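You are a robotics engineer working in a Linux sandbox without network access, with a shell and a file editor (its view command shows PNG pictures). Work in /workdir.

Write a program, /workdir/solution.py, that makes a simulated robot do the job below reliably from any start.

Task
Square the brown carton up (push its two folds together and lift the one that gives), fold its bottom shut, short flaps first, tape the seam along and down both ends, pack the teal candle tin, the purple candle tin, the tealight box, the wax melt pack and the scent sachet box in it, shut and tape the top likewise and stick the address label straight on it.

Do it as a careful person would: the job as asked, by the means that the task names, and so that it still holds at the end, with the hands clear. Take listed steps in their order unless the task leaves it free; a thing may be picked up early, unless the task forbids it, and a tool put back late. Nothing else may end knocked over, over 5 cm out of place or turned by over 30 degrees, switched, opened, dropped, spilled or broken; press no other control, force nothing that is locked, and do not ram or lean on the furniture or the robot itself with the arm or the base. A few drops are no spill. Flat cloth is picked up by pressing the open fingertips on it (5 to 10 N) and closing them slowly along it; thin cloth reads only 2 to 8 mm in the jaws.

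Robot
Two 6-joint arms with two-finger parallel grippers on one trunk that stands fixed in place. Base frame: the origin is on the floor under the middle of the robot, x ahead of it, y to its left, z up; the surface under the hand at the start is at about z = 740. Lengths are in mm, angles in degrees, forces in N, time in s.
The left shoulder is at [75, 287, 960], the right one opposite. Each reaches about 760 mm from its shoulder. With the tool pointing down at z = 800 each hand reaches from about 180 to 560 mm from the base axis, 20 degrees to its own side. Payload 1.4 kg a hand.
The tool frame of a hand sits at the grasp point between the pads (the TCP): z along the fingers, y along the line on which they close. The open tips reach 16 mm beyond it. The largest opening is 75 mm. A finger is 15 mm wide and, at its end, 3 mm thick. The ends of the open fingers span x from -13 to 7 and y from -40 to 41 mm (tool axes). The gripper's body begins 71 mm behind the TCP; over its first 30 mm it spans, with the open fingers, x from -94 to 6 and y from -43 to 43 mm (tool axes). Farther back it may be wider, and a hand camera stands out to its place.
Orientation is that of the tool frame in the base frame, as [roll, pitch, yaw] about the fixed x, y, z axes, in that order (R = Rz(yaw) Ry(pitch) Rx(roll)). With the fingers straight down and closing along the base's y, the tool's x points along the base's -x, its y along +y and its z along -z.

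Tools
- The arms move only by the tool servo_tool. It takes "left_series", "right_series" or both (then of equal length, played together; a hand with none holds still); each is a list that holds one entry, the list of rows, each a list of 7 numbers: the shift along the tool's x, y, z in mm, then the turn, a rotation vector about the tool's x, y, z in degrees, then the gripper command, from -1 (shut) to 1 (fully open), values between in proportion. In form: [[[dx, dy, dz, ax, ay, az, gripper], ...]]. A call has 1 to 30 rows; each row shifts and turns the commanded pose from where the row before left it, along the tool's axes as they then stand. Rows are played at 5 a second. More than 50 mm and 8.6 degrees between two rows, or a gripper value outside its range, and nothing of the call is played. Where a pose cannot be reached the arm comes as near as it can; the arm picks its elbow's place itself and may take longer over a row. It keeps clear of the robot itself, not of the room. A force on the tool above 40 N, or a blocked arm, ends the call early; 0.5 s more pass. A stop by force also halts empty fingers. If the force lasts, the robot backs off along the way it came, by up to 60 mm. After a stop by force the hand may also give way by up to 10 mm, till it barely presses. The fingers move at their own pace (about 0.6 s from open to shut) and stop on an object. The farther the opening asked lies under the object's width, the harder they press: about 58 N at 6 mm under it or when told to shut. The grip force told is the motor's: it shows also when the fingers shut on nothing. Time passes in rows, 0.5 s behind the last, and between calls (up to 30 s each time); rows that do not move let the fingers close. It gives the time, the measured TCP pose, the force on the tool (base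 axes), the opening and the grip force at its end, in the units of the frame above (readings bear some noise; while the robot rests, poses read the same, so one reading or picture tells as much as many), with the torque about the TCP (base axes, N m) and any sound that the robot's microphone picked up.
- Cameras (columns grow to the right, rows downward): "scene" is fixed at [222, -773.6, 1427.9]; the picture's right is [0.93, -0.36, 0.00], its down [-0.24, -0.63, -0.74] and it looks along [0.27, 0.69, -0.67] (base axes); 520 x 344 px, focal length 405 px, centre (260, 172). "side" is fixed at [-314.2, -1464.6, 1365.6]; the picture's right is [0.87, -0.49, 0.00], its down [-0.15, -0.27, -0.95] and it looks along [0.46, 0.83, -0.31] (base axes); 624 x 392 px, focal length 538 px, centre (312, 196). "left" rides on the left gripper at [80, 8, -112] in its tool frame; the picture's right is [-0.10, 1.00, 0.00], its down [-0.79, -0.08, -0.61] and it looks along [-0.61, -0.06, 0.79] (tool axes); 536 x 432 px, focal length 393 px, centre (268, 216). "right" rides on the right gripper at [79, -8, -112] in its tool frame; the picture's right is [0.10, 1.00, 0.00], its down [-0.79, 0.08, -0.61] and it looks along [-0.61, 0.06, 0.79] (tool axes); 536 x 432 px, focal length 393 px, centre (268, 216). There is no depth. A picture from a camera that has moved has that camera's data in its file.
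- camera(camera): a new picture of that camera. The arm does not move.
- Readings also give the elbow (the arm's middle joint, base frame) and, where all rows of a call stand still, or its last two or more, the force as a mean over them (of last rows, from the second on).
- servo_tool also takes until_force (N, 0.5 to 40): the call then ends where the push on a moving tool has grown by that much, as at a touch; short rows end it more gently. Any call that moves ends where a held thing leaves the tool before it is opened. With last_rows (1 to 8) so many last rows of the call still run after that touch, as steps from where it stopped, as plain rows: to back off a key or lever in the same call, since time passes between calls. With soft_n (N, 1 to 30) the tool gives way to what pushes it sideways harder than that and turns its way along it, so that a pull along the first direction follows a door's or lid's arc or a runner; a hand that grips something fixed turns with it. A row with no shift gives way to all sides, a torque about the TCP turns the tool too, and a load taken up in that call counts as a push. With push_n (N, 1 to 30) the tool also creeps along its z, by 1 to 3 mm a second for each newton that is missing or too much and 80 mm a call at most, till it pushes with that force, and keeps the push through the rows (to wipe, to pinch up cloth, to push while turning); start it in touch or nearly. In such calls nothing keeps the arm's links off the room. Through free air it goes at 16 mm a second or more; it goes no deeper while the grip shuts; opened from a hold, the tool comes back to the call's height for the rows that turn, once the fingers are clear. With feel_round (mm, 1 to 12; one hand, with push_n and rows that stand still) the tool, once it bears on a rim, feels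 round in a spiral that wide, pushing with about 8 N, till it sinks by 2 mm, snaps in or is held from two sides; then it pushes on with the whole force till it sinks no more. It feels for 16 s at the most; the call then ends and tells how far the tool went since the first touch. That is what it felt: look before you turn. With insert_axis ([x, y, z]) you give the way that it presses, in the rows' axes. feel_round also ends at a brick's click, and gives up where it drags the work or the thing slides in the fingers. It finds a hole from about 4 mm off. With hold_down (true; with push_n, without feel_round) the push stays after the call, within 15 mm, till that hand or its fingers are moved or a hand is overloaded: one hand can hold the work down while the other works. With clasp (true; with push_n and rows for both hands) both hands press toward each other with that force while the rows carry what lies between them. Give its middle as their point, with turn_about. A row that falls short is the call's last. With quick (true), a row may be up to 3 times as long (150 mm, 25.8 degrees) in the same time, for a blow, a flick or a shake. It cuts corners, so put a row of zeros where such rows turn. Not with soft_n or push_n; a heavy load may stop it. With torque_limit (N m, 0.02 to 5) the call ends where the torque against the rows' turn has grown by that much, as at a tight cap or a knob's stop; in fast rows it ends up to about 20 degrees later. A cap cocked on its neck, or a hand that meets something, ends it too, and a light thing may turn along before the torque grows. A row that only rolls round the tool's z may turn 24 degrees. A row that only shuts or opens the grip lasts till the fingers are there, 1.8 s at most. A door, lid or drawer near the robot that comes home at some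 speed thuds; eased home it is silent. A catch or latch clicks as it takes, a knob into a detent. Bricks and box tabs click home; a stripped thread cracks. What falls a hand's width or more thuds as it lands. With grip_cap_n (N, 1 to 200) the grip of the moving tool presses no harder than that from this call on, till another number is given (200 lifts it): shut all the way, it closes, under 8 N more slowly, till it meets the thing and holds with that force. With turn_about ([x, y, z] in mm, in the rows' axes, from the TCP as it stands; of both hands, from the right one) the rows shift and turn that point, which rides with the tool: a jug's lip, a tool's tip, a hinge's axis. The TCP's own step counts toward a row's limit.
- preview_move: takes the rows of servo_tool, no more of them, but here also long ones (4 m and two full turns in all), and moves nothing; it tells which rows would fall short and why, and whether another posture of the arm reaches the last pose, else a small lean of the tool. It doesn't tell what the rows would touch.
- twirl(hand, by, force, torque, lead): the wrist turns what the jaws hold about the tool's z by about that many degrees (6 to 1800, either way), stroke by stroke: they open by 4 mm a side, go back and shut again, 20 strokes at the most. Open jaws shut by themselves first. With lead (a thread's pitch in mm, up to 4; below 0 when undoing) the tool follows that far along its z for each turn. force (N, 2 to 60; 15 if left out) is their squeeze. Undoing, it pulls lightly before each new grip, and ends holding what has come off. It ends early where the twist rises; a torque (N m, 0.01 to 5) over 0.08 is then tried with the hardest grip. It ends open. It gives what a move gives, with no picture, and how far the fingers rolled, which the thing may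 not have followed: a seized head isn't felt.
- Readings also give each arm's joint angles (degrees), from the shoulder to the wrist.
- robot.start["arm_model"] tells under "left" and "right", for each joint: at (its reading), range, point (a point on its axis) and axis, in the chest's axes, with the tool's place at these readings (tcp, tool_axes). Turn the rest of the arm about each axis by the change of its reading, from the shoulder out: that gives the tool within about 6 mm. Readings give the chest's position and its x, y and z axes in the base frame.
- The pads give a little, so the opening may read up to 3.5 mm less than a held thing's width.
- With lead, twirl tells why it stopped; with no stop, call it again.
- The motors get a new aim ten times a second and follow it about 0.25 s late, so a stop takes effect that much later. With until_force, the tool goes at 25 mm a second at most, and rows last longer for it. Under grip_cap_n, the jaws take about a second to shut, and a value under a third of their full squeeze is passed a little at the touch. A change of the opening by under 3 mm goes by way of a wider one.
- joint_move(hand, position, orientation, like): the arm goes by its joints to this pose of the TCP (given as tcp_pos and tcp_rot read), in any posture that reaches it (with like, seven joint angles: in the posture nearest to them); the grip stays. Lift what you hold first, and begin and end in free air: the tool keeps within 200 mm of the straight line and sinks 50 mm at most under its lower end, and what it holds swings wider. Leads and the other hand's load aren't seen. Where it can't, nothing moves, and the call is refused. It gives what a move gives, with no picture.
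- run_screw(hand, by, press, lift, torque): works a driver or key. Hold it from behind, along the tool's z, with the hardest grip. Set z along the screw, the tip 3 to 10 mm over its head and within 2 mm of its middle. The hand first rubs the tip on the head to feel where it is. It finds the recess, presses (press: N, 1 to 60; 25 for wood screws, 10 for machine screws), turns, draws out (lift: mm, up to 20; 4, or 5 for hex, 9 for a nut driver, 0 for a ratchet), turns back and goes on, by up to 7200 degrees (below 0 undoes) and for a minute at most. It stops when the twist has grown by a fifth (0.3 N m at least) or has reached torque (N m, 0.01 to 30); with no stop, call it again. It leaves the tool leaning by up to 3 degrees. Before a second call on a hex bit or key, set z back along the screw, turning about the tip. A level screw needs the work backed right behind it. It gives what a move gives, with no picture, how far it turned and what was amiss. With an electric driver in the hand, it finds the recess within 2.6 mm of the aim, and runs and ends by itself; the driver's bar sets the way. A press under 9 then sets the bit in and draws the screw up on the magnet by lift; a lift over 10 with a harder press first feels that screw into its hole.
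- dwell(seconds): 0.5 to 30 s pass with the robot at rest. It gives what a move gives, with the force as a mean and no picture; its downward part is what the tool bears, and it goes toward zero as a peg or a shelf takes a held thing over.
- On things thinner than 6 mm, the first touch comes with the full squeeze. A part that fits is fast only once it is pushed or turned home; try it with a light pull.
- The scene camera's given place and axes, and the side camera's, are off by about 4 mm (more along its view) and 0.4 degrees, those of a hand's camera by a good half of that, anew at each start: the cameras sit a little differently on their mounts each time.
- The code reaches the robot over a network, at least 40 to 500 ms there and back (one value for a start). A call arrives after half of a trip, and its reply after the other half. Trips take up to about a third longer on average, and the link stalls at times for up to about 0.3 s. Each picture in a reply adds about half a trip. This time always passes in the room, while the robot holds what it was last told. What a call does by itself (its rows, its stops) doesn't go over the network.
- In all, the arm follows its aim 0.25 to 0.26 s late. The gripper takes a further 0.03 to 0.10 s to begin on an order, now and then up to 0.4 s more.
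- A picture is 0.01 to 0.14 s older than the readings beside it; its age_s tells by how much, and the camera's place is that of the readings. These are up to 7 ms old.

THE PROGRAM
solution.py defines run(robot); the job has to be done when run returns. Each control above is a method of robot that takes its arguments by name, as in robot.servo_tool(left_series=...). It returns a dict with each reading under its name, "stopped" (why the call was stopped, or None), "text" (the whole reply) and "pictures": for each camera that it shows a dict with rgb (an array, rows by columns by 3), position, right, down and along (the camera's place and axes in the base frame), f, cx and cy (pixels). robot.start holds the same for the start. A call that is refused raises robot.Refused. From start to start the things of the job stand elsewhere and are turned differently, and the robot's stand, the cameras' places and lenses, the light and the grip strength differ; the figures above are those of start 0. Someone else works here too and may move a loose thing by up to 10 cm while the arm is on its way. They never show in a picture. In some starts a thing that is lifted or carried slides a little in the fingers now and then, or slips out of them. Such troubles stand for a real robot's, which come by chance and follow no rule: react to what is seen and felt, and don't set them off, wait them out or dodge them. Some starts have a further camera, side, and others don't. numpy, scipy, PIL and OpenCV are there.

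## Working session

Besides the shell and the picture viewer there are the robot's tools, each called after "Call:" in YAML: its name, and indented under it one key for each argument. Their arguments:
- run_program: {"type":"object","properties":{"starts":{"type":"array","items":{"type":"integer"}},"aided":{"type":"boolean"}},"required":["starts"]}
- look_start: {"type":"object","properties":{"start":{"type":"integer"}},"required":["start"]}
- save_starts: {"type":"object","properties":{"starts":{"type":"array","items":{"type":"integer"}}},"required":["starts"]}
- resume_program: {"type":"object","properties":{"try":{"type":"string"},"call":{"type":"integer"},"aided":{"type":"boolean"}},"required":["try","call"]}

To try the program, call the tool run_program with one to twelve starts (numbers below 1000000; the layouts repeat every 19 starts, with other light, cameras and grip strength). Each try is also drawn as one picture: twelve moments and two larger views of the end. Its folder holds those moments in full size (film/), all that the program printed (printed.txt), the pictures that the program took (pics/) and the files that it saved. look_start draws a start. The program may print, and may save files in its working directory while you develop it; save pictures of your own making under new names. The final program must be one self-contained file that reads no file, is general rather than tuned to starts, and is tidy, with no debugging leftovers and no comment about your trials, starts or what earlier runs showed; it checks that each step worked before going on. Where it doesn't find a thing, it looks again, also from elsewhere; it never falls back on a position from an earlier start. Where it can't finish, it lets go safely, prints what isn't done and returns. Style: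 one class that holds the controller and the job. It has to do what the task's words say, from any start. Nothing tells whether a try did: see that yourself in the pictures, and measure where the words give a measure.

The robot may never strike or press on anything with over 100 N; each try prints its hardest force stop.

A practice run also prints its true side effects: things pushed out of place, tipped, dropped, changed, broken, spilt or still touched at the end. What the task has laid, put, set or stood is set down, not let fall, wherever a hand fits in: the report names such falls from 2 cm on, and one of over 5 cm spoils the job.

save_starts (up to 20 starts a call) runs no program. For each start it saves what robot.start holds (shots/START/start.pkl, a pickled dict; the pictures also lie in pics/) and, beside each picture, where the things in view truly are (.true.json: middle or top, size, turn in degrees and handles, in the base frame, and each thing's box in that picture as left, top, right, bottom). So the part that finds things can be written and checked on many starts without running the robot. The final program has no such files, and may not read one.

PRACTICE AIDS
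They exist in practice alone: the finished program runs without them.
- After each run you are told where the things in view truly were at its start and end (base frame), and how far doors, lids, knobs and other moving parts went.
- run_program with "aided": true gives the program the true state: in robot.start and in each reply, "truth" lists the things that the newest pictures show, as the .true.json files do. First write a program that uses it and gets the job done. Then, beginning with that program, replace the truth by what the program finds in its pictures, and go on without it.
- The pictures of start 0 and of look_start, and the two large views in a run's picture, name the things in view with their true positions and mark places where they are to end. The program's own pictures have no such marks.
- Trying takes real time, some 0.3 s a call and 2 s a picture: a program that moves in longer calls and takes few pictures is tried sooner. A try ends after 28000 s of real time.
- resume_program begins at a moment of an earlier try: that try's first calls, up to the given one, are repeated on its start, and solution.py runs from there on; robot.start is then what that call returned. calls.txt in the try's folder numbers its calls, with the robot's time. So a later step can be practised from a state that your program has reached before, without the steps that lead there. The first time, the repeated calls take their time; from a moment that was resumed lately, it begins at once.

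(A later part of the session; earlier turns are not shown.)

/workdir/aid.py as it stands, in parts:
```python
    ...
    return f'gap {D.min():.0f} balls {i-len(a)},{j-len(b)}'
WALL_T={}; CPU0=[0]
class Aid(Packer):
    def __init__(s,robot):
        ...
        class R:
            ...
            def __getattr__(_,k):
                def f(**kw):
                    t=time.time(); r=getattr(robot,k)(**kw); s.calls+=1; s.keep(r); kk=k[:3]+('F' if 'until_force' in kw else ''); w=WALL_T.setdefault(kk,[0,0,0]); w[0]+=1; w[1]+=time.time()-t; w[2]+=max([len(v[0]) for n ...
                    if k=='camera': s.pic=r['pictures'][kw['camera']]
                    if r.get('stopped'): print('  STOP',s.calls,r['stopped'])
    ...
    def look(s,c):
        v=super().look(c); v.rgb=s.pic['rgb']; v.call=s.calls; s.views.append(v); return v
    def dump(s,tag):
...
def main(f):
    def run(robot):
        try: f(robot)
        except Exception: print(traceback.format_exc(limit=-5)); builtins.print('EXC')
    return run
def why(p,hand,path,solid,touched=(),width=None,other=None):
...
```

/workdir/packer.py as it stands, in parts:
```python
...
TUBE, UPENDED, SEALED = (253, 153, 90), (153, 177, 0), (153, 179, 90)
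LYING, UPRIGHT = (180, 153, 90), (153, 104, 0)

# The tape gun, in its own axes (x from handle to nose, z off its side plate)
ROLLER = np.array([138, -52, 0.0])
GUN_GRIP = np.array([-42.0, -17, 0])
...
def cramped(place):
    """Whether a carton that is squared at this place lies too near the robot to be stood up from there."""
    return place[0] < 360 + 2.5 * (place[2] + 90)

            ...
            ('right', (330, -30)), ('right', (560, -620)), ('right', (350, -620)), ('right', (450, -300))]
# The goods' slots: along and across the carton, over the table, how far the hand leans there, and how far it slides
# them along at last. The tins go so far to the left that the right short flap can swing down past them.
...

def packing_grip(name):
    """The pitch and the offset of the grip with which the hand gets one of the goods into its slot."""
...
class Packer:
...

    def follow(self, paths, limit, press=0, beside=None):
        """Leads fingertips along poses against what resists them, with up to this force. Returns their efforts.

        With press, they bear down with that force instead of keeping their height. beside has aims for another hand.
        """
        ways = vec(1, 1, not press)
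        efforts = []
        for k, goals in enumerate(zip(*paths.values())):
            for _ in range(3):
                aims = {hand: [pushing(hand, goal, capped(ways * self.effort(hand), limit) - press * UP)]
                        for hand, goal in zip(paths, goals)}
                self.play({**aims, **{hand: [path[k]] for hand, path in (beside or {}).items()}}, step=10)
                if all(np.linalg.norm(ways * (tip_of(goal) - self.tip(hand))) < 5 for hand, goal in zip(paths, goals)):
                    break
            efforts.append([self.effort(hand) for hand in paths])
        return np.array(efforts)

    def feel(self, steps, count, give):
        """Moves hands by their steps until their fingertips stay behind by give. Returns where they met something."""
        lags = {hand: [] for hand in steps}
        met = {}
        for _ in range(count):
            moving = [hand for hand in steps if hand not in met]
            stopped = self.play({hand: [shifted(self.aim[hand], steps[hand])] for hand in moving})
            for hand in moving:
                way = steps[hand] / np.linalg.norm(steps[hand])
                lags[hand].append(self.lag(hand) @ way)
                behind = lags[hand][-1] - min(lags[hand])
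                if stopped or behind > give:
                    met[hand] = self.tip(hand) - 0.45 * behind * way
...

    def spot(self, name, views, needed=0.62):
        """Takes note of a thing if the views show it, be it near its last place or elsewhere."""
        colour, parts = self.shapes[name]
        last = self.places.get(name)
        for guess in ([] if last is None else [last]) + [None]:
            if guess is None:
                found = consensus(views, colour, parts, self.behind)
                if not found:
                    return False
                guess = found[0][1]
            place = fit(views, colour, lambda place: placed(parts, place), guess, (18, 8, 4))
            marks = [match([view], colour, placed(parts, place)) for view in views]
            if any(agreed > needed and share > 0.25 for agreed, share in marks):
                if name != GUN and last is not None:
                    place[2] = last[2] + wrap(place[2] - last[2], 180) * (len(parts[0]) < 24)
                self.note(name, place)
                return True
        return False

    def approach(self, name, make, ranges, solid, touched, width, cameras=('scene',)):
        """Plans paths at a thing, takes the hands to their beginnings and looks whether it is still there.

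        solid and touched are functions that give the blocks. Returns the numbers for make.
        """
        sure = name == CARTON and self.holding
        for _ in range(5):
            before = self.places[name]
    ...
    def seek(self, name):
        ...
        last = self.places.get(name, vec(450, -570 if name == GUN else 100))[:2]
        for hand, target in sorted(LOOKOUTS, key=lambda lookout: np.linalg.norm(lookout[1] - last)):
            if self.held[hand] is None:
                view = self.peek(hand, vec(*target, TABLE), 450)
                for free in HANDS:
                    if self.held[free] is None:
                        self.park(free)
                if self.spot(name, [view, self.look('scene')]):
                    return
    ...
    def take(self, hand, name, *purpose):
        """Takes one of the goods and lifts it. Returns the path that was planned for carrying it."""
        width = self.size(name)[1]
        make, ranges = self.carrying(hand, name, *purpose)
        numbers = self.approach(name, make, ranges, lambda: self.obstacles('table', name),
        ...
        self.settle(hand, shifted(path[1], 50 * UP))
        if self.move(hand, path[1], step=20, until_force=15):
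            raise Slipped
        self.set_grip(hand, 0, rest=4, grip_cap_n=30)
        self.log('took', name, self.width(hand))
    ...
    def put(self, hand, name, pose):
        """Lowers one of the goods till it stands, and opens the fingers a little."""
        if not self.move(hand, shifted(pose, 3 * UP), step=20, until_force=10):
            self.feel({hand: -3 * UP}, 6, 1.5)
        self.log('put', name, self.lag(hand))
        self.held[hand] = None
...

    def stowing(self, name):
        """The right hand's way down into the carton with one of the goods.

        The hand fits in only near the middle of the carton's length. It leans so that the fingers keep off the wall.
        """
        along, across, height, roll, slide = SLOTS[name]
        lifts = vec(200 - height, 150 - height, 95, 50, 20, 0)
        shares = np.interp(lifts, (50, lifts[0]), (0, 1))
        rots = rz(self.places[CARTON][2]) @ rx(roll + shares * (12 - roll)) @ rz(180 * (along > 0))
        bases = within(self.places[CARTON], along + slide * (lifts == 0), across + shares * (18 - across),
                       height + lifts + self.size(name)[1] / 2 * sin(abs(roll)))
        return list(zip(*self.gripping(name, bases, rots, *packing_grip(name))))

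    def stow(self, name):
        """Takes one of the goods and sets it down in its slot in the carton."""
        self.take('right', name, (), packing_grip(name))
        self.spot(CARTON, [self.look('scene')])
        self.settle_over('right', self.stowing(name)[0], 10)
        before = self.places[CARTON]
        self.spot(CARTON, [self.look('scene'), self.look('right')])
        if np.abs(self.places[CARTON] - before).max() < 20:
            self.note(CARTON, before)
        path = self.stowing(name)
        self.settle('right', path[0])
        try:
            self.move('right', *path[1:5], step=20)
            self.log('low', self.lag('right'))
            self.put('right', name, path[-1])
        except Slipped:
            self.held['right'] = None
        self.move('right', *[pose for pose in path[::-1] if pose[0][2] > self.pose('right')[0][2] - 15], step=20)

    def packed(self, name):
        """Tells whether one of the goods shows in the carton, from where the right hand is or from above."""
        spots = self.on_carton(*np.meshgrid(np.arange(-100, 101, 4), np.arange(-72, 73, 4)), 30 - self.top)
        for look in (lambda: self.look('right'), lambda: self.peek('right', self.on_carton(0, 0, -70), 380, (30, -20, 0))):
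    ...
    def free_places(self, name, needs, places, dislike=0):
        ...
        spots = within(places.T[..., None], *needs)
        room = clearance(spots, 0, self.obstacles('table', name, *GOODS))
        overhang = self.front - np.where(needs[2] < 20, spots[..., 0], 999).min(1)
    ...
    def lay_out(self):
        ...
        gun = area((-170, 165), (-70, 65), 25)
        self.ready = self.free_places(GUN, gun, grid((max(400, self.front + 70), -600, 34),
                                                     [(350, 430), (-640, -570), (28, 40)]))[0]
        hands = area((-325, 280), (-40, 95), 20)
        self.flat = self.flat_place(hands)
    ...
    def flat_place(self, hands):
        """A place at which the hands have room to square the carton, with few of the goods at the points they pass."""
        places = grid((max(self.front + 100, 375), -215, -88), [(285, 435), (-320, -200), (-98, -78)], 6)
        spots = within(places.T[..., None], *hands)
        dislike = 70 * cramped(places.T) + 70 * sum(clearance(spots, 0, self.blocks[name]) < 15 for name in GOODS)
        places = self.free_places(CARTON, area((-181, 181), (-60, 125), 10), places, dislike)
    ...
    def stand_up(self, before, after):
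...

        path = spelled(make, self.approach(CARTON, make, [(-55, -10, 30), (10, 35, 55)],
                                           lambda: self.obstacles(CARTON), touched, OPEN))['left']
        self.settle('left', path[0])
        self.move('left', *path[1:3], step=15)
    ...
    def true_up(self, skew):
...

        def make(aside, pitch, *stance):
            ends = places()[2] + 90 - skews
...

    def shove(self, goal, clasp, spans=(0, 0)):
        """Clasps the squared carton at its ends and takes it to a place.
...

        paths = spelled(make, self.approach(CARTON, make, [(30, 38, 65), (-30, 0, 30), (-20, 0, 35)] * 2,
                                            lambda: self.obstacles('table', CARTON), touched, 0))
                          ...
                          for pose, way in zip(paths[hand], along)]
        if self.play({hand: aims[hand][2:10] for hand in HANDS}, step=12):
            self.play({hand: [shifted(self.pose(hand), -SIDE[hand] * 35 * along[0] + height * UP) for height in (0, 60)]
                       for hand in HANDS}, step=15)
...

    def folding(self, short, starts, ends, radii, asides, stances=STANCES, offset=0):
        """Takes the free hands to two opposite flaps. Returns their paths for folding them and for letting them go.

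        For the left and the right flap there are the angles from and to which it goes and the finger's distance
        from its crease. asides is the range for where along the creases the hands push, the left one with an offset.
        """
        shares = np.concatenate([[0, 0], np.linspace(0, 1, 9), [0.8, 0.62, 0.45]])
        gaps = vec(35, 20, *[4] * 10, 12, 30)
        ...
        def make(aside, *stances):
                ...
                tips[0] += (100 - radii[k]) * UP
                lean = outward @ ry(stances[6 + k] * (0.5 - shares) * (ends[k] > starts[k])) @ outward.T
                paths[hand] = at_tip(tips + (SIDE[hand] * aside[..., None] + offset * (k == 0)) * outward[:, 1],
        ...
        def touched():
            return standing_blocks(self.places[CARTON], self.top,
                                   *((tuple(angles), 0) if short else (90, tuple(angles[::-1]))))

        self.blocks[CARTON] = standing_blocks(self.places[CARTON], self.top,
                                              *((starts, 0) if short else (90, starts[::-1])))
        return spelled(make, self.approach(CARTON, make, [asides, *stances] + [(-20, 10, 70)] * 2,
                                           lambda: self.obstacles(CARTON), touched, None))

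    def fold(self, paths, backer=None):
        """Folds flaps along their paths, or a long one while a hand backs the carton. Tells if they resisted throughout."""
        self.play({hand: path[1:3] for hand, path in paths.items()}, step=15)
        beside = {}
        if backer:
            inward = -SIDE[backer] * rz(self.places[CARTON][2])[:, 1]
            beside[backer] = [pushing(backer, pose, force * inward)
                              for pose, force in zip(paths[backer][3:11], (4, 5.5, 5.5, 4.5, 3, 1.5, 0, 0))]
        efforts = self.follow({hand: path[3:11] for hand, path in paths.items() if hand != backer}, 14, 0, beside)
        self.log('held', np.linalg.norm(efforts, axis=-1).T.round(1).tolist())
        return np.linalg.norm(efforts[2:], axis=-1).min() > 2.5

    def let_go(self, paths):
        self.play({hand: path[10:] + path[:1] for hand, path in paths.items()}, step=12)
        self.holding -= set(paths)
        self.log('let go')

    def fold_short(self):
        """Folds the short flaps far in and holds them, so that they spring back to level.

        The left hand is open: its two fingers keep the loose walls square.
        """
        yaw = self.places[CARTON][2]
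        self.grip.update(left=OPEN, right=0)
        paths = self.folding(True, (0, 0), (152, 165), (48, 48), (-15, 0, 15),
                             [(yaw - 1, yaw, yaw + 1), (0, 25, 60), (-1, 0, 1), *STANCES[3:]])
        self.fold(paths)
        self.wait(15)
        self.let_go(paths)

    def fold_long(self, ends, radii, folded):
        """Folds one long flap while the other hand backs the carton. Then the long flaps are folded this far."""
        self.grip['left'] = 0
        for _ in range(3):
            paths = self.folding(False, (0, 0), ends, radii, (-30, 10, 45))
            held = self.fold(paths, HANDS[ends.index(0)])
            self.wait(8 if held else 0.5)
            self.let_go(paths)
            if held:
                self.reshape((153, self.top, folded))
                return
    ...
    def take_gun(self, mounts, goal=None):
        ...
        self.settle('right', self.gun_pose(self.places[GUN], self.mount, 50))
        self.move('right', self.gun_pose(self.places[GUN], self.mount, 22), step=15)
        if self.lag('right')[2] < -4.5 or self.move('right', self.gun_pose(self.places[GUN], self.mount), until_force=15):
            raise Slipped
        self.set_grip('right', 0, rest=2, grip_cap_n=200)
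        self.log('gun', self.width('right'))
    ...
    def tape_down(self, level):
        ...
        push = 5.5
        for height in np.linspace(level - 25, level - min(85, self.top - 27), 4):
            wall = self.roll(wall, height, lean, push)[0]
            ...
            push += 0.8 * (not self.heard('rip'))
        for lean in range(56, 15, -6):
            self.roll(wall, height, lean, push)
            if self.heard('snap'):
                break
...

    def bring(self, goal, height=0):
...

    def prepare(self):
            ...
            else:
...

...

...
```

```bash
cd /workdir; cp -r src view/src_102; cat > view/e1.py <<'EOF'
import sys; sys.path.insert(0,'/workdir/tools')
from ed import *
# motion
cut('b_motion','    def follow(','    def feel(','''    def follow(self, paths, limit, press=0, beside=None):
        """Leads fingertips along poses against what resists them, with up to this force.

        With press, they bear down with that force instead of keeping their height. beside has aims for another hand.
        Returns their efforts at the poses that they got to.
        """
        ways = vec(1, 1, not press)
        efforts = []
        for k, goals in enumerate(zip(*paths.values())):
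            for _ in range(3):
                aims = {hand: [pushing(hand, goal, capped(ways * self.effort(hand), limit) - press * UP)]
                        for hand, goal in zip(paths, goals)}
                stopped = self.play({**aims, **{hand: [path[k]] for hand, path in (beside or {}).items()}}, step=10)
                behind = max(np.linalg.norm(ways * (tip_of(goal) - self.tip(hand))) for hand, goal in zip(paths, goals))
                if stopped or behind < 5:
                    break
            if stopped or behind > 25:
                break
            efforts.append([np.linalg.norm(self.effort(hand)) for hand in paths])
        return efforts

    def descend(self, hand, pose, height):
        """Lowers open fingers round a thing, with a halt at this height to feel whether they have come down on it."""
        for goal in (shifted(pose, height * UP), pose):
            if self.move(hand, goal, step=15) or self.lag(hand)[2] < -7:
                self.log('landed', self.lag(hand))
                raise Slipped

''')
# survey
cut('c_survey','    def spot(','    def approach(','''    def spot(self, name, views, needed=0.62):
        """Takes note of a thing if the views show it, be it near its last place or elsewhere."""
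        colour, parts = self.shapes[name]
        last = self.places.get(name)

        def guesses():
            if last is not None:
                yield last
            yield from (place for _, place in consensus(views, colour, parts, self.behind)[:1])

        best = None
        for guess in guesses():
            place = fit(views, colour, lambda place: placed(parts, place), guess, (18, 8, 4))
            marks = [match([view], colour, placed(parts, place)) for view in views]
            agreed = max([agreed for agreed, share in marks if share > 0.25], default=0)
            if agreed > needed:
                best, needed = place, agreed + 0.08
            if agreed > 0.85:
                break
        if best is not None:
            if name != GUN and last is not None:
                best[2] = last[2] + wrap(best[2] - last[2], 180) * (len(parts[0]) < 24)
            self.note(name, best)
        return best is not None

''')
sub('c_survey','''        for hand, target in sorted(LOOKOUTS, key=lambda lookout: np.linalg.norm(lookout[1] - last)):
            if self.held[hand] is None:
                view = self.peek(hand, vec(*target, TABLE), 450)
                for free in HANDS:
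                    if self.held[free] is None:
                        self.park(free)
''','''        idle = [hand for hand in HANDS if self.held[hand] is None and hand not in self.holding]
        for hand, target in sorted(LOOKOUTS, key=lambda lookout: np.linalg.norm(lookout[1] - last)):
            if hand in idle:
                view = self.peek(hand, vec(*target, TABLE), 450)
                for free in idle:
                    self.park(free)
''')
# goods
sub('d_goods','''        if self.move(hand, path[1], step=20, until_force=15):
            raise Slipped
''','''        self.descend(hand, path[1], min(height - 19, 13))
''')
sub('d_goods','''        width = self.size(name)[1]
        make, ranges''','''        _, width, height = self.size(name)
        make, ranges''')
sub('d_goods','''        if not self.move(hand, shifted(pose, 3 * UP), step=20, until_force=10):
            self.feel({hand: -3 * UP}, 6, 1.5)
''','''        if not self.move(hand, shifted(pose, 9 * UP), step=15) and self.lag(hand)[2] > -8:
            self.feel({hand: -3 * UP}, 20, 1.5)
''')
cut('d_goods','    def stowing(','    def packed(','''    def stowing(self, name):
        """The right hand's way down into the carton with one of the goods.

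        The hand fits in only near the middle of the carton's length. It leans so that it keeps off walls and flaps.
        """
        along, across, height, roll, swerve = SLOTS[name]
        lifts = vec(200 - height, 150 - height, 90, 55, 25, 0)
        shares = np.interp(lifts, (55, lifts[0]), (0, 1))
        across, roll = (value + swerve * (lifts > 0) for value in (across, roll))
        rots = rz(self.places[CARTON][2]) @ rx(roll + shares * (12 - roll)) @ rz(180 * (along > 0))
        bases = within(self.places[CARTON], along, across + shares * (18 - across),
                       height + lifts + self.size(name)[1] / 2 * sin(abs(roll)))
        return list(zip(*self.gripping(name, bases, rots, *packing_grip(name))))

    def stow(self, name):
        """Takes one of the goods and sets it down in its slot in the carton."""
        self.take('right', name, (), packing_grip(name))
        if not self.spot(CARTON, [self.look('scene')]):
            self.seek(CARTON)
        self.settle_over('right', self.stowing(name)[0], 10)
        before = self.places[CARTON]
        self.spot(CARTON, [self.look('scene'), self.look('right')])
        if np.abs(self.places[CARTON] - before).max() < 20:
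            self.note(CARTON, before)
        path = self.stowing(name)
        self.settle('right', path[0])
        try:
            self.move('right', *path[1:5], step=20)
            self.log('low', self.lag('right'))
            self.put('right', name, path[-1])
        except Slipped:
            self.held['right'] = None
        self.move('right', *[pose for pose in path[::-1] if pose[0][2] > self.pose('right')[0][2] - 15], step=20)

''')
cut('a_sight',"# The goods' slots","def packing_grip",'''# The goods' slots: along and across the carton, over the table, how far the hand leans there, and how far it swerves
# above that. They leave room for the right short flap to swing down, so the flat goods lie on the others.
SLOTS = {TEAL: (-34, 32, 8, 16, 0), PURPLE: (24, 32, 8, 16, 0), TEALIGHTS: (-24, -27, 8, -1, -6),
         WAX: (-22, -23, 44, -5, 0), SACHET: (-14, 36, 46, 11, 0)}


''')
# square
sub('e_square',"room = clearance(spots, 0, self.obstacles('table', name, *GOODS))","room = clearance(spots, 0, self.obstacles('table', name, CARTON, *GOODS))")
sub('e_square','''        self.ready = self.free_places(GUN, gun, grid((max(400, self.front + 70), -600, 34),
                                                     [(350, 430), (-640, -570), (28, 40)]))[0]
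''','''        nearest = max(350, self.front + 60)
        self.ready = self.free_places(GUN, gun, grid((max(400, nearest + 10), -600, 34),
                                                     [(nearest, max(430, nearest + 20)), (-640, -570), (28, 40)]))[0]
''')
sub('e_square',"places = grid((max(self.front + 100, 375), -215, -88), [(285, 435), (-320, -200), (-98, -78)], 6)","places = grid((max(self.front + 100, 400), -215, -88), [(285, 435), (-320, -200), (-98, -78)], 7)")
sub('e_square',"dislike = 70 * cramped(places.T) + 70","dislike = 150 * cramped(places.T) + 70")
sub('a_head',"return place[0] < 360 + 2.5 * (place[2] + 90)","return place[0] < 375 + 2.5 * (place[2] + 90)")
sub('e_square','''        path = spelled(make, self.approach(CARTON, make, [(-55, -10, 30), (10, 35, 55)],
                                           lambda: self.obstacles(CARTON), touched, OPEN))['left']
''','''        ranges = [(-55, -10, 30), (10, 35, 55)]
        if self.plan(make, ranges, self.obstacles(CARTON), touched(), OPEN)[1] < 0.2:
            self.bring(self.work, 15, 2)
        path = spelled(make, self.approach(CARTON, make, ranges, lambda: self.obstacles(CARTON), touched, OPEN))['left']
''')
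cut('e_square','    def shove(','        paths = spelled(make, self.approach(CARTON, make, [(30, 38, 65)','''    def shove(self, goal, clasps):
        """Clasps the squared carton at its ends and takes it to a place.

        clasps has eight stations of the fingertips on the way: across the carton and over the table.
        """
        across, heights = np.array(clasps, float)[[0, 0, *range(8), 7, 7]].T + [vec(*[0] * 12), vec(70, *[0] * 10, 60)]
        shares = vec(0, 0, 0, 0.2, 0.4, 0.6, 0.75, 0.9, 1, 1, 1, 1)
        out = HALF_LONG + vec(40, 20, *[3] * 8, 30, 45)

        def make(*stances):
            places = self.between(goal, shares)
            return {hand: at_tip(within(places, -SIDE[hand] * out, across, heights),
                                 rz(places[2] + 90) @ rx(-SIDE[hand] * stances[3 * k])
                                 @ tool(*stances[3 * k + 1:3 * k + 3])) for k, hand in enumerate(HANDS)}

        def touched():
            places, top = self.between(goal, shares), self.shapes[CARTON][1][0][:, 2].max() + np.ptp(heights[1:-1])
            return [block(within(places, 0, 0, 0), rz(places[2]), (HALF_LONG, 150, top)), *self.blocks['table']]

''')
sub('e_square','''        if self.play({hand: aims[hand][2:10] for hand in HANDS}, step=12):
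''','''        if (self.play({hand: aims[hand][2:7] for hand in HANDS}, step=12, rest=4)
                or self.log('peak') or self.play({hand: aims[hand][7:10] for hand in HANDS}, step=12)):
''')
sub('a_head','''LYING, UPRIGHT = (180, 153, 90), (153, 104, 0)
''','''LYING, UPRIGHT = (180, 153, 90), (153, 104, 0)
# Clasped on this way, across it and over the table, the sealed carton swings on to its side
TIPPING = [(-55, 114), (-50, 138), (-38, 162), (-20, 186), (23, 186), (23, 165), (23, 146), (23, 131)]
''')
# job
cut('h_job','    def bring(','    def prepare(','''    def bring(self, goal, height=0, leeway=1):
        """Takes the carton to a place, unless it is about there. A squared one is clasped at this height."""
        for tries in range(5):
            self.locate()
            if (np.abs(self.places[CARTON] - goal) < vec(12, 15, 3) * (leeway + tries / 2)).all():
                return
            if height:
                self.shove(goal, [(0, height + rise) for rise in (1.5, *[5.5] * 6, 2.5)])
            else:
                self.drag(goal)
        raise Failed('the carton could not be brought to its place')

''')
sub('h_job','''        if self.form == TUBE and cramped(self.places[CARTON]) and cramped(self.flat):
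            self.bring(self.work, 15)
''','')
sub('h_job','''                self.true_up(self.skew)
            else:
''','''                self.true_up(self.skew)
            elif (np.abs(self.places[CARTON] - self.work) > (45, 55, 12)).any():
                self.bring(self.work, 0.55 * self.top, 2)
            else:
''')
sub('h_job',"self.shove(self.work, (-55, 90), (SEALED[0], LYING[0]))","self.shove(self.work, TIPPING)")
sub('h_job','''                self.reshape(UPRIGHT)
                return
''','''                self.reshape(UPRIGHT)
                self.bring(self.work, 0.55 * self.top, 3)
                return
''')
sub('h_job','''("fold the bottom's short flaps", self.fold_short)''','''("fold the bottom's short flaps", self.shut_bottom)''')
# carton
cut('f_carton','        shares = np.concatenate([[0, 0], np.linspace','        def make(aside','''        shares = np.concatenate([[0, 0], np.linspace(0, 1, 9)])
        inward = min(ends) >= 0
        gaps = vec(35, 20, *[4] * 9) * (1 if inward else -1)
        angles = np.outer(ends, shares)

''')
sub('f_carton','''    def folding(self, short, starts, ends, radii, asides, stances=STANCES, offset=0):
        """Takes the free hands to two opposite flaps. Returns their paths for folding them and for letting them go.

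        For the left and the right flap there are the angles from and to which it goes and the finger's distance
        from its crease. asides''','''    def folding(self, short, ends, radii, asides, stances=STANCES, offset=0):
        """Takes the free hands to two opposite flaps. Returns their paths for folding them.

        For the left and the right flap there are the angle to which it goes and the finger's distance
        from its crease. asides''')
sub('f_carton',"(ends[k] > starts[k])","(ends[k] > 0)")
sub('f_carton',"else (90, tuple(angles[::-1]))))","else (90 * inward, tuple(angles[::-1]))))")
sub('f_carton','''        self.blocks[CARTON] = standing_blocks(self.places[CARTON], self.top,
                                              *((starts, 0) if short else (90, starts[::-1])))
''','''        self.blocks[CARTON] = standing_blocks(self.places[CARTON], self.top, 90 * (inward and not short))
''')
cut('f_carton','    def fold(','    # The tape gun','''    def fold(self, paths, backer=None):
        """Folds flaps along their paths, or a long one while a hand backs the carton.

        Cuts the paths off where the hands got to. Tells whether the flaps went along and still resisted at the end.
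        """
        self.play({hand: path[1:3] for hand, path in paths.items()}, step=15)
        beside = {}
        if backer:
            inward = -SIDE[backer] * rz(self.places[CARTON][2])[:, 1]
            beside[backer] = [pushing(backer, pose, force * inward)
                              for pose, force in zip(paths[backer][3:], (4, 5.5, 5.5, 4.5, 3, 1.5, 0, 0))]
        efforts = self.follow({hand: path[3:] for hand, path in paths.items() if hand != backer}, 14, 0, beside)
        self.log('held', np.round(efforts, 1).T.tolist())
        for path in paths.values():
            del path[3 + len(efforts):]
        return len(efforts) > 6 and np.mean(efforts[-3:], 0).min() > 2.5

    def let_go(self, paths):
        self.play({hand: path[:0:-2] + path[:1] for hand, path in paths.items()}, step=15)
        self.holding -= set(paths)
        self.log('let go')

    def fold_short(self, width, pitches, ends, radii, asides, offset=0):
        """Folds the short flaps in and holds them for a while. Returns the hands' paths.

        The left hand is open by this width. A long flap that leans in would bar the way; then both are bent out.
        """
        for _ in range(3):
            yaw = self.places[CARTON][2]
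            self.grip.update(left=width, right=0)
            paths = self.folding(True, ends, radii, asides,
                                 [(yaw - 1, yaw, yaw + 1), pitches, (-1, 0, 1), *STANCES[3:]], offset)
            if self.fold(paths):
                self.wait(15)
                return paths
            self.let_go(paths)
            if len(paths['left']) < 7:
                self.flare()
        raise Failed('the short flaps could not be folded')

    def flare(self):
        """Bends both long flaps outward."""
        self.grip.update(left=0, right=0)
        paths = self.folding(False, (-36, -36), (62, 62), (-30, 0, 30))
        self.fold(paths)
        self.let_go(paths)

    def fold_long(self, ends, radii, folded, asides=(-30, 10, 45)):
        """Folds one long flap while the other hand backs the carton. Then the long flaps are folded this far."""
        if not self.holding:
            self.grip['left'] = 0
        for _ in range(3):
            paths = self.folding(False, ends, radii, asides)
            held = self.fold(paths, None if self.holding else HANDS[ends.index(0)])
            self.wait(8 if held else 0.5)
            self.let_go(paths)
            if held:
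                self.reshape((153, self.top, folded))
                return
        raise Failed('a long flap could not be folded')

    def shut_bottom(self):
        """Folds the short flaps so far in that they spring back to level. Two fingers keep the loose walls square."""
        self.let_go(self.fold_short(OPEN, (0, 25, 60), (152, 165), (48, 48), (-15, 0, 15)))

    def shut_top(self):
        """Folds the short flaps and the near long one over the goods.

        These leave the left short flap no room to be bent far in, so it is held till the near long flap is on it.
        The hand that holds it has its other finger behind the far wall, which backs the carton.
        """
        self.bring(self.work, 0.55 * self.top, 2)
        paths = self.fold_short(60, (50, 65, 85), (100, 155), (36, 48), (-29, -28, -27), -30)
        self.holding.add('left')
        self.let_go({'right': paths.pop('right')})
        try:
            self.fold_long((0, 90), (0, 58), (0, 50), (35, 60, 80))
        finally:
            self.let_go(paths)

''')
sub('f_carton','''        self.move('right', self.gun_pose(self.places[GUN], self.mount, 22), step=15)
        if self.lag('right')[2] < -4.5 or self.move('right', self.gun_pose(self.places[GUN], self.mount), until_force=15):
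            raise Slipped
''','''        self.descend('right', self.gun_pose(self.places[GUN], self.mount), 17)
''')
sub('f_carton',"level - min(85, self.top - 27), 4)","level - 76, 4)")
sub('f_carton','''        for lean in range(56, 15, -6):
            self.roll(wall, height, lean, push)
''','''        for lean, lift in ((56, 0), (50, 0), (44, 0), (38, 0), (35, 5), (32, 10), (27, 17)):
            self.roll(wall, height + lift, lean, push)
''')
EOF
python3 view/e1.py
python3 - <<'EOF'
s=open('/workdir/aid.py').read()
s=s.replace("v.call=s.calls; s.views.append(v); return v","v.call=s.calls; return v")
s=s.replace("                    if k=='camera': s.pic","                    if r.get('time_s',0)>CAP[0]: print('CAPPED'); raise Capped\n                    if k=='camera': s.pic")
s=s.replace("WALL_T={}; CPU0=[0]","WALL_T={}; CPU0=[0]; CAP=[2250]\nclass Capped(BaseException): pass")
s=s.replace("        except Exception: print(traceback.format_exc(limit=-5)); builtins.print('EXC')","        except Exception: print(traceback.format_exc(limit=-5)); builtins.print('EXC')\n        except Capped: builtins.print('CAPPED')")
open('/workdir/aid.py','w').write(s)
EOF
cat tools/whole.py; tools/w.sh 0 1 2 3
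```

```text
"the whole job on the kinematic stand-in; prints the low marks"
import sys,glob; sys.path.insert(0,'/workdir/tools')
from dry import *
class W(Dry):
        super().__init__(path); s.seen=[]; s.low=[]; s.w={}; s.gun_home=None; s.seat=5.3; s.form=None; s.left_edge=max(s.left_edge,s.places[CARTON][1]+670); s.__dict__.pop('zone')
    def survey(s): pass
    def save(s,n): s.low.append('|'+n)
    def plan(s,make,ranges,solid,touched=(),width=None):
        x,m=Packer.plan(s,make,ranges,solid,touched,width); who=make.__qualname__.split('.')[1]
        if m<0.55 and hasattr(s,'zone') and who not in('peek','carrying','stage') or s.inap and who=='carrying' and m<0.55:
            s.low.append(f'{who}:{m:.2f}')
            if m<LOUD:
                paths=spelled(make,x)
                for h in paths: s.low.append('\n     '+why(s,h,paths[h],solid,touched,width,paths.get(OTHER[h]))+'\n')
        return x,m
    inap=False
    def approach(s,name,*a,**k):
        s.inap=True; s.name=name
        try: return super().approach(name,*a,**k)
        finally: s.inap=False
    def width(s,h): return s.grip[h] if s.grip[h] else (s.size(s.name)[1] if s.name in GOODS else 22 if s.name==GUN else 2.5)
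    name=None; grip={"left":75,"right":75}
    def inspect(s,*forms):
        for h in HANDS: s.park(h)
        f=SEALED if forms[0]==LYING and s.top==153 else forms[0]; s.reshape(f); return f
    def find_seam(s): pass
    def log(s,t,*a):
        if t=='trouble': s.low.append(a[0][-300:])
    def taped(s):
        s.peek('right', s.on_carton(50, 0, 0), 380, (60, 20, 0)); s.peek('left', s.on_carton(-HALF_LONG, 0, -30), 300, (0, 45, 0)); return True
    def packed(s,n): return True
    def aim_label(s,place,grip):
        down=s.pinching(place, s.top + 9, *grip); s.settle_over('left', down, 65); s.holding.add('left'); s.peek('right', within(place, 0, 0, s.top + 50), 300, (10, 20, 0)); return down
    def find_label(s,place): s.peek('right', within(place, 0, 0, s.top), 330); return place
    def align_roller(s):
        s.roller=(ROLLER-GUN_GRIP)@tool(*s.mount[1:]); s.travel('right',s.taping(150,25,0))
    def tape_up(s): s.move('right',s.taping(145,-68,0)); s.move('right',s.taping(120,14,0)); s.move('right',s.taping(45,14,12)); return 14
    def tape_down(s,level):
        for r in TAPING: s.move('right',s.taping(*r))
        s.move('right',s.taping(-150,-65,45))
    def span(s): s.k=getattr(s,'k',0)+1; return -20*s.k if s.sq else 0
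    sq=False
    def prise(s,*a): return True
    def fold(s,*a): super().fold(*a); return True
    def contrasts(s,ends=False): return [np.zeros(3)]
LOUD=0.2
if __name__=='__main__':
  for n in sys.argv[1:]:
    d=sorted(glob.glob(f'/workdir/runs/*_start{n}/survey.state'))[-1]; p=W(d.split('runs/')[1][:-6]); t=time.time()
    try: p.work_through()
    except Exception: p.low.append(traceback.format_exc(limit=-3)[-400:])
    print(n,'flat',p.flat.round(),'work',p.work.round(),'final',p.final.round(),f'{time.time()-t:.0f}s\n  ',' '.join(p.low).replace('|survey ','').replace('|teal |purple |tealight |wax |scent','|goods'))
The job is done.
0 flat [ 400. -215.  -88.] work [ 400. -160.  -56.] final [ 435. -200.  -64.] 23s
   |square |upend folding:0.38 |short |far |shut |tape |upright |goods |near2 |shut2 |tape2 |label |gun
The job is done.
2 flat [ 410. -280.  -78.] work [ 405. -230.  -61.] final [ 428. -220.  -66.] 28s
   |square stand_up:0.05 
     left slack 1@8 q[ 58.  54.  32.  36.  96. -19.]; solid 95 tealight box ball -10 moment 1; touched 11 0 ball -10 moment 6; gap -31@9
 stand_up:0.30 |upend folding:0.31 |short |far |shut |tape |upright |goods |near2 |shut2 |tape2 |label |gun
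The job is done.
1 flat [ 385. -260.  -95.] work [ 390. -170.  -56.] final [ 431. -235.  -64.] 25s
   |square stand_up:0.37 stand_up:0.37 |upend folding:0.42 |short |far |shut |tape |upright |goods |near2 |shut2 hold_aside:-0.09 
     left slack 12@0 q[38. 63. 53. 21. 49.  4.]; solid 67 label ball -17 moment 0; touched 21 carton ball -42 moment 0; gap 18@5
     right slack 5@12 q[ 55.  -4. 155. -45. 125. -21.]; solid 10 table ball -63 moment 12; touched 72 carton ball -10 moment 12; gap 18@5
 |tape2 |label |gun
The job is done.
3 flat [ 310. -320.  -95.] work [ 390. -215.  -61.] final [ 425. -235.  -67.] 33s
   opening:0.34 |square stand_up:-0.50 
     left slack 12@8 q[ 60.  40.  53.  36.  96. -19.]; solid 104 table ball -35 moment 1; touched 21 0 ball -41 moment 4; gap 5@7
 stand_up:0.40 |upend folding:0.34 |short |far |shut |tape |upright |teal |purple carrying:0.51 |tealight |wax |scent |near2 |shut2 |tape2 |label |gun
```

```bash
cd /workdir; cat > view/t1.py <<'EOF'
import sys; sys.path.insert(0,'/workdir/tools')
from dry import *
for st in ('102_start12/upright','102_start0/upright'):
  p=Dry(st)
  for place in ((400,-160,-56),(390,-215,-61),(445,-120,-53)):
    p.note(CARTON,place); B=standing_blocks(p.places[CARTON],p.top); names='lw lf rw rf nw nf fw ff'.split()
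    print(place)
    for n in GOODS:
        path=p.stowing(n); path=[blend(a,b,t) for a,b in zip(path,path[1:]) for t in (0,.33,.66)]+path[-1:]
        q=inverse('right',(np.array([x[0] for x in path]),np.array([x[1] for x in path])))
        c,r=hull('right',q,p.size(n)[1]+9); o=[]
        for nm,b in zip(names,B):
            D=np.array([clearance(c[:,k:k+1],r[k:k+1],[b]) for k in range(len(r))]); i=np.unravel_index(D.argmin(),D.shape)
            if D.min()<14: o.append(f'{nm}:{D.min():.0f}(b{i[0]-len(r)},m{i[1]})')
        print('  ',n[:8],f'slack {slack(q).min():.0f}',*o)
  break
p=Dry('102_start12/scent'); p.holding=set(); p.flare()
p=Dry('102_start12/upend'); p.holding=set(); p.flare()
EOF
python3 view/t1.py
```

```text
(400, -160, -56)
   teal can slack 20 lf:10(b-10,m15) rw:10(b-28,m14) rf:-9(b-9,m15) fw:9(b-34,m15) ff:7(b-9,m15)
   purple c slack 27 lw:10(b-27,m15) lf:9(b-14,m15) rf:10(b-10,m15) fw:9(b-33,m15) ff:8(b-9,m15)
   tealight slack 21 lf:10(b-10,m15) rw:10(b-26,m14) rf:-20(b-9,m15) nw:-2(b-33,m15) nf:0(b-33,m9) ff:3(b-9,m12)
   wax melt slack 22 rf:1(b-9,m15) nw:8(b-33,m15) nf:5(b-33,m9) ff:5(b-9,m15)
   scent sa slack 22 rf:10(b-26,m11) fw:9(b-32,m15) ff:2(b-34,m9)
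(390, -215, -61)
   teal can slack 20 lf:10(b-10,m15) rw:10(b-28,m14) rf:-12(b-9,m15) fw:9(b-34,m15) ff:7(b-9,m15)
   purple c slack 25 lw:10(b-27,m15) lf:9(b-14,m15) rf:10(b-10,m15) fw:9(b-33,m15) ff:8(b-9,m15)
   tealight slack 21 lf:10(b-10,m15) rw:10(b-26,m14) rf:-23(b-9,m15) nw:-2(b-33,m15) nf:0(b-33,m9) ff:4(b-9,m12)
   wax melt slack 22 rf:-1(b-9,m15) nw:8(b-33,m15) nf:5(b-33,m9) ff:6(b-9,m15)
   scent sa slack 22 rf:10(b-28,m10) fw:9(b-32,m15) ff:2(b-34,m9)
(445, -120, -53)
   teal can slack 14 lf:10(b-10,m15) rw:10(b-28,m14) rf:-8(b-9,m15) fw:9(b-34,m15) ff:6(b-9,m15)
   purple c slack 25 lw:10(b-26,m14) lf:9(b-14,m15) rf:10(b-10,m15) fw:9(b-33,m15) ff:8(b-9,m15)
   tealight slack 15 lf:10(b-10,m15) rw:10(b-26,m15) rf:-19(b-9,m15) nw:-2(b-33,m15) nf:0(b-33,m9) ff:2(b-9,m12)
   wax melt slack 16 rf:1(b-9,m15) nw:8(b-33,m15) nf:5(b-33,m9) ff:5(b-9,m15)
   scent sa slack 16 rf:10(b-27,m10) fw:9(b-32,m15) ff:2(b-34,m9)
568 plan folding 1.00 [  0. -21.  27. -19. -38.   9.  18.   6.   0.] 0.3s
135 plan folding 1.00 [  7.  23.  23. -37.  11.  25.  23.  13.   7.] 0.2s
```

```bash
cd /workdir; cat > view/t2.py <<'EOF'
import sys; sys.path.insert(0,'/workdir/tools')
from dry import *
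from scipy.optimize import differential_evolution as de
p=Dry('102_start12/upright'); names='lw lf rw rf nw nf fw ff'.split()
lifts=vec(0,12,25,40,55,75,95)
def ev(n,flip,h,x,det=False):
    u,v,off,pitch,roll,yaw=x; out=[]
    for place in ((400,-160,-56),(390,-215,-61),(445,-120,-53)):
        B=standing_blocks(place,104)
        rots=rz(place[2])@rx(roll+0*lifts)@rz(180*flip+yaw)
        bases=within(place,u,v,h+lifts+p.size(n)[1]/2*sin(abs(roll)))
        q=inverse('right',p.gripping(n,bases,rots,pitch,off)); c,r=hull('right',q,p.size(n)[1]+9)
        out.append([clearance(c,r,[b]).min() for b in B]+[slack(q).min()*1.5])
    o=np.nan_to_num(np.min(out,0),nan=-50)
    return o if det else -o.min()+0.02*abs(roll)+0.02*abs(yaw)+0.03*abs(off)
for n,flip,h,U,V,O,Y in ((TEAL,0,8,(-40,-33),(30,42),(-12,12),(-25,25)),(TEAL,1,8,(-40,-33),(30,42),(-12,12),(-25,25)),(PURPLE,1,8,(18,25),(30,42),(-12,12),(-25,25)),
    (TEALIGHTS,0,8,(-55,8),(-35,-26),(-20,20),(-5,5)),(TEALIGHTS,1,8,(-55,8),(-35,-26),(-20,20),(-5,5)),
    (WAX,0,44,(-30,-10),(-28,-22),(-20,20),(-5,5)),(WAX,1,44,(-30,-8),(-28,-22),(-20,20),(-5,5)),(SACHET,0,46,(-20,0),(32,40),(-12,12),(-5,5)),(SACHET,1,46,(-20,0),(32,40),(-12,12),(-5,5))):
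    r=de(lambda x:ev(n,flip,h,x),[U,V,O,(-25,10),(-14,18),Y],maxiter=18,popsize=8,seed=1,polish=False)
    print(n[:8],flip,'u v off pitch roll yaw',r.x.round(),dict(zip(names+['sl'],ev(n,flip,h,r.x,True).round().astype(int).tolist())))
EOF
OMP_NUM_THREADS=1 python3 view/t2.py
```

```text
teal can 0 u v off pitch roll yaw [-34.  38.  -1. -15.   9. -25.] {'lw': 56, 'lf': 3, 'rw': 18, 'rf': 4, 'nw': 14, 'nf': 14, 'fw': 8, 'ff': 8, 'sl': 33}
teal can 1 u v off pitch roll yaw [-39.  35.   1.   3.  13.   0.] {'lw': -2, 'lf': -3, 'rw': 53, 'rf': 27, 'nw': 36, 'nf': 36, 'fw': 4, 'ff': 4, 'sl': 38}
purple c 1 u v off pitch roll yaw [ 23.  33.  -0. -15.  17.   1.] {'lw': 11, 'lf': 9, 'rw': 64, 'rf': 9, 'nw': 32, 'nf': 24, 'fw': 9, 'ff': 9, 'sl': 35}
tealight 0 u v off pitch roll yaw [ -2. -28.   4.  -2.  -4.   2.] {'lw': 45, 'lf': 1, 'rw': 4, 'rf': 1, 'nw': 3, 'nf': 3, 'fw': 45, 'ff': 1, 'sl': 30}
tealight 1 u v off pitch roll yaw [ -7. -26.  -6.  -3.  -3.  -0.] {'lw': 4, 'lf': 3, 'rw': 47, 'rf': 3, 'nw': 2, 'nf': 2, 'fw': 47, 'ff': 2, 'sl': 35}
wax melt 0 u v off pitch roll yaw [-28. -23. -20.  -2.  -8.   0.] {'lw': 56, 'lf': 11, 'rw': 59, 'rf': 54, 'nw': 18, 'nf': 11, 'fw': 36, 'ff': 13, 'sl': 11}
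wax melt 1 u v off pitch roll yaw [-11. -24. -18.  -5.  -9.   1.] {'lw': 17, 'lf': 9, 'rw': 80, 'rf': 9, 'nw': 17, 'nf': 10, 'fw': 37, 'ff': 10, 'sl': 15}
scent sa 0 u v off pitch roll yaw [-18.  33. -10. -13.  18.  -2.] {'lw': 75, 'lf': 17, 'rw': 24, 'rf': 17, 'nw': 37, 'nf': 31, 'fw': 16, 'ff': 16, 'sl': 57}
scent sa 1 u v off pitch roll yaw [ -1.  35. -12.  -6.  14.   3.] {'lw': 19, 'lf': 9, 'rw': 82, 'rf': 10, 'nw': 43, 'nf': 39, 'fw': 12, 'ff': 9, 'sl': 29}
```

```bash
cd /workdir; cat > view/e2.py <<'EOF'
import sys; sys.path.insert(0,'/workdir/tools')
from ed import *
cut('a_sight',"# The goods' slots",None,'''# The goods' slots: along and across the carton, over the table, the hand's yaw and roll there, and how far it swerves
# above that. They leave room for the right short flap to swing down, so the flat goods lie on the others.
SLOTS = {TEAL: (-35, 36, 8, -18, 11, 0), PURPLE: (23, 34, 8, 180, 16, 0), TEALIGHTS: (-5, -26, 8, 180, -2, -4),
         WAX: (-20, -23, 44, 0, -8, 0), SACHET: (-16, 35, 46, 0, 16, 0)}
# The pitch and the offset of the grips with which the hand gets them there
GRIPS = {TEAL: (-15, 5), PURPLE: (-15, 1), TEALIGHTS: (-9, -15), WAX: (-10, -4), SACHET: (-13, -8)}
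''')
sub('d_goods','packing_grip(name)','GRIPS[name]',4)
sub('d_goods','along, across, height, roll, swerve = SLOTS','along, across, height, yaw, roll, swerve = SLOTS')
sub('d_goods','rz(180 * (along > 0))','rz(yaw)')
EOF
python3 view/e2.py; tools/build.sh; sed -i 's/^p=Dry.*flare()$//' view/t1.py; python3 view/t1.py;  tools/w.sh 7 9 10 17 18 16 11 5
```

```text
(400, -160, -56)
   teal can slack 29 lf:5(b-10,m15) rw:13(b-26,m15) rf:-1(b-9,m15) nf:10(b-29,m4) fw:10(b-36,m15) ff:10(b-36,m9)
   purple c slack 27 lw:10(b-27,m15) lf:9(b-14,m15) rf:10(b-10,m15) fw:7(b-33,m15) ff:6(b-9,m15)
   tealight slack 26 lw:6(b-28,m15) lf:6(b-27,m15) rf:6(b-10,m15) nw:1(b-34,m15) nf:2(b-34,m13) ff:2(b-9,m15)
   wax melt slack 22 lf:12(b-10,m15) nf:9(b-33,m9) ff:4(b-9,m15)
   scent sa slack 22 fw:14(b-50,m12) ff:10(b-34,m10)
(390, -215, -61)
   teal can slack 28 lf:5(b-10,m15) rw:13(b-26,m15) rf:-5(b-9,m15) nf:10(b-29,m4) fw:10(b-36,m15) ff:10(b-36,m9)
   purple c slack 25 lw:10(b-27,m15) lf:9(b-14,m15) rf:10(b-10,m15) fw:7(b-33,m15) ff:7(b-9,m15)
   tealight slack 24 lw:6(b-28,m15) lf:6(b-28,m8) rf:6(b-10,m15) nw:1(b-34,m15) nf:2(b-34,m13) ff:3(b-9,m15)
   wax melt slack 24 lf:12(b-10,m15) nf:9(b-33,m9) ff:4(b-9,m15)
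   scent sa slack 23 fw:14(b-50,m12) ff:10(b-34,m10)
(445, -120, -53)
   teal can slack 25 lf:5(b-10,m15) rw:13(b-26,m15) rf:-0(b-9,m15) nf:10(b-29,m4) fw:10(b-36,m15) ff:10(b-36,m9)
   purple c slack 25 lw:10(b-27,m15) lf:9(b-14,m15) rf:10(b-10,m15) fw:7(b-33,m15) ff:7(b-9,m15)
   tealight slack 24 lw:6(b-28,m15) lf:6(b-28,m13) rf:6(b-10,m15) nw:1(b-34,m15) nf:2(b-34,m13) ff:3(b-9,m15)
   wax melt slack 13 lf:12(b-10,m15) nf:9(b-33,m9) ff:4(b-9,m15)
   scent sa slack 16 fw:14(b-50,m12) ff:10(b-34,m10)
The job is done.
7 flat [ 435. -215.  -88.] work [ 434. -126.  -54.] final [ 435. -200.  -64.] 22s
   |square |upend folding:0.31 |short |far |shut handling:0.48 handling:0.48 |tape |upright |goods |near2 |shut2 |tape2 |label handling:0.55 handling:0.55 |gun
The job is done.
10 flat [ 410. -220.  -78.] work [ 400. -160.  -56.] final [ 435. -200.  -64.] 21s
   |square stand_up:0.25 stand_up:0.25 |upend folding:0.44 |short |far |shut |tape |upright |teal |purple |tealight carrying:0.26 |wax |scent |near2 |shut2 |tape2 |label |gun
Traceback (most recent call last):
  File "/workdir/tools/whole.py", line 50, in <module>
    d=sorted(glob.glob(f'/workdir/runs/*_start{n}/survey.state'))[-1]; p=W(d.split('runs/')[1][:-6]); t=time.time()
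IndexError: list index out of range
The job is done.
9 flat [ 435. -220.  -95.] work [ 400. -160.  -56.] final [ 435. -200.  -64.] 22s
   |square |upend folding:0.38 |short |far |shut |tape |upright |goods |near2 |shut2 |tape2 |label |gun
Traceback (most recent call last):
  File "/workdir/tools/whole.py", line 50, in <module>
    d=sorted(glob.glob(f'/workdir/runs/*_start{n}/survey.state'))[-1]; p=W(d.split('runs/')[1][:-6]); t=time.time()
  File "/workdir/tools/whole.py", line 6, in __init__
    super().__init__(path); s.seen=[]; s.low=[]; s.w={}; s.gun_home=None; s.seat=5.3; s.form=None; s.left_edge=max(s.left_edge,s.places[CARTON][1]+670); s.__dict__.pop('zone')
KeyError: 'zone'
```

```bash
cd /workdir; sed -i "s/s.__dict__.pop('zone')/s.__dict__.pop('zone',0)/" tools/whole.py; tools/w.sh 16 11 18 13; cat > tools/full.py <<'EOF'
import sys; sys.path.insert(0,'/workdir')
from aid import *
class A(Aid):
    def shut_top(s):
        if s.test: s.test=0; s.flare()
        super().shut_top()
@main
def run(robot):
    p=A(robot); p.test=int(robot.start['left_tcp_pos'][0])%3==0; GOODSLOG[0]=LABELLOG[0]=1; p.work_through()
EOF
cp tools/full.py solution.py
```

```text
The job is done.
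16 flat [ 435. -215.  -88.] work [ 446. -114.  -53.] final [ 438. -198.  -64.] 16s
   |square |upend folding:0.44 |short |far |shut |tape shove:0.47 |upright |goods |near2 |shut2 hold_aside:0.46 |tape2 |label |gun
Traceback (most recent call last):
  File "/workdir/tools/whole.py", line 50, in <module>
    d=sorted(glob.glob(f'/workdir/runs/*_start{n}/survey.state'))[-1]; p=W(d.split('runs/')[1][:-6]); t=time.time()
IndexError: list index out of range
The job is done.
11 flat [ 360. -220.  -95.] work [ 400. -160.  -56.] final [ 435. -200.  -64.] 18s
   |square stand_up:0.16 
     left slack 10@0 q[ 83.  22. 150. -68. 119. -70.]; solid 100 purple candle tin ball -10 moment 1; touched 22 0 ball -41 moment 4; gap -37@9
 |upend folding:0.37 |short |far |shut |tape |upright |goods |near2 |shut2 hold_aside:0.42 |tape2 |label |gun
The job is done.
13 flat [ 410. -220.  -91.] work [ 400. -160.  -56.] final [ 435. -200.  -64.] 30s
   |square |upend folding:0.46 |short |far |shut |tape |upright |goods |near2 |shut2 |tape2 |label |gun
```

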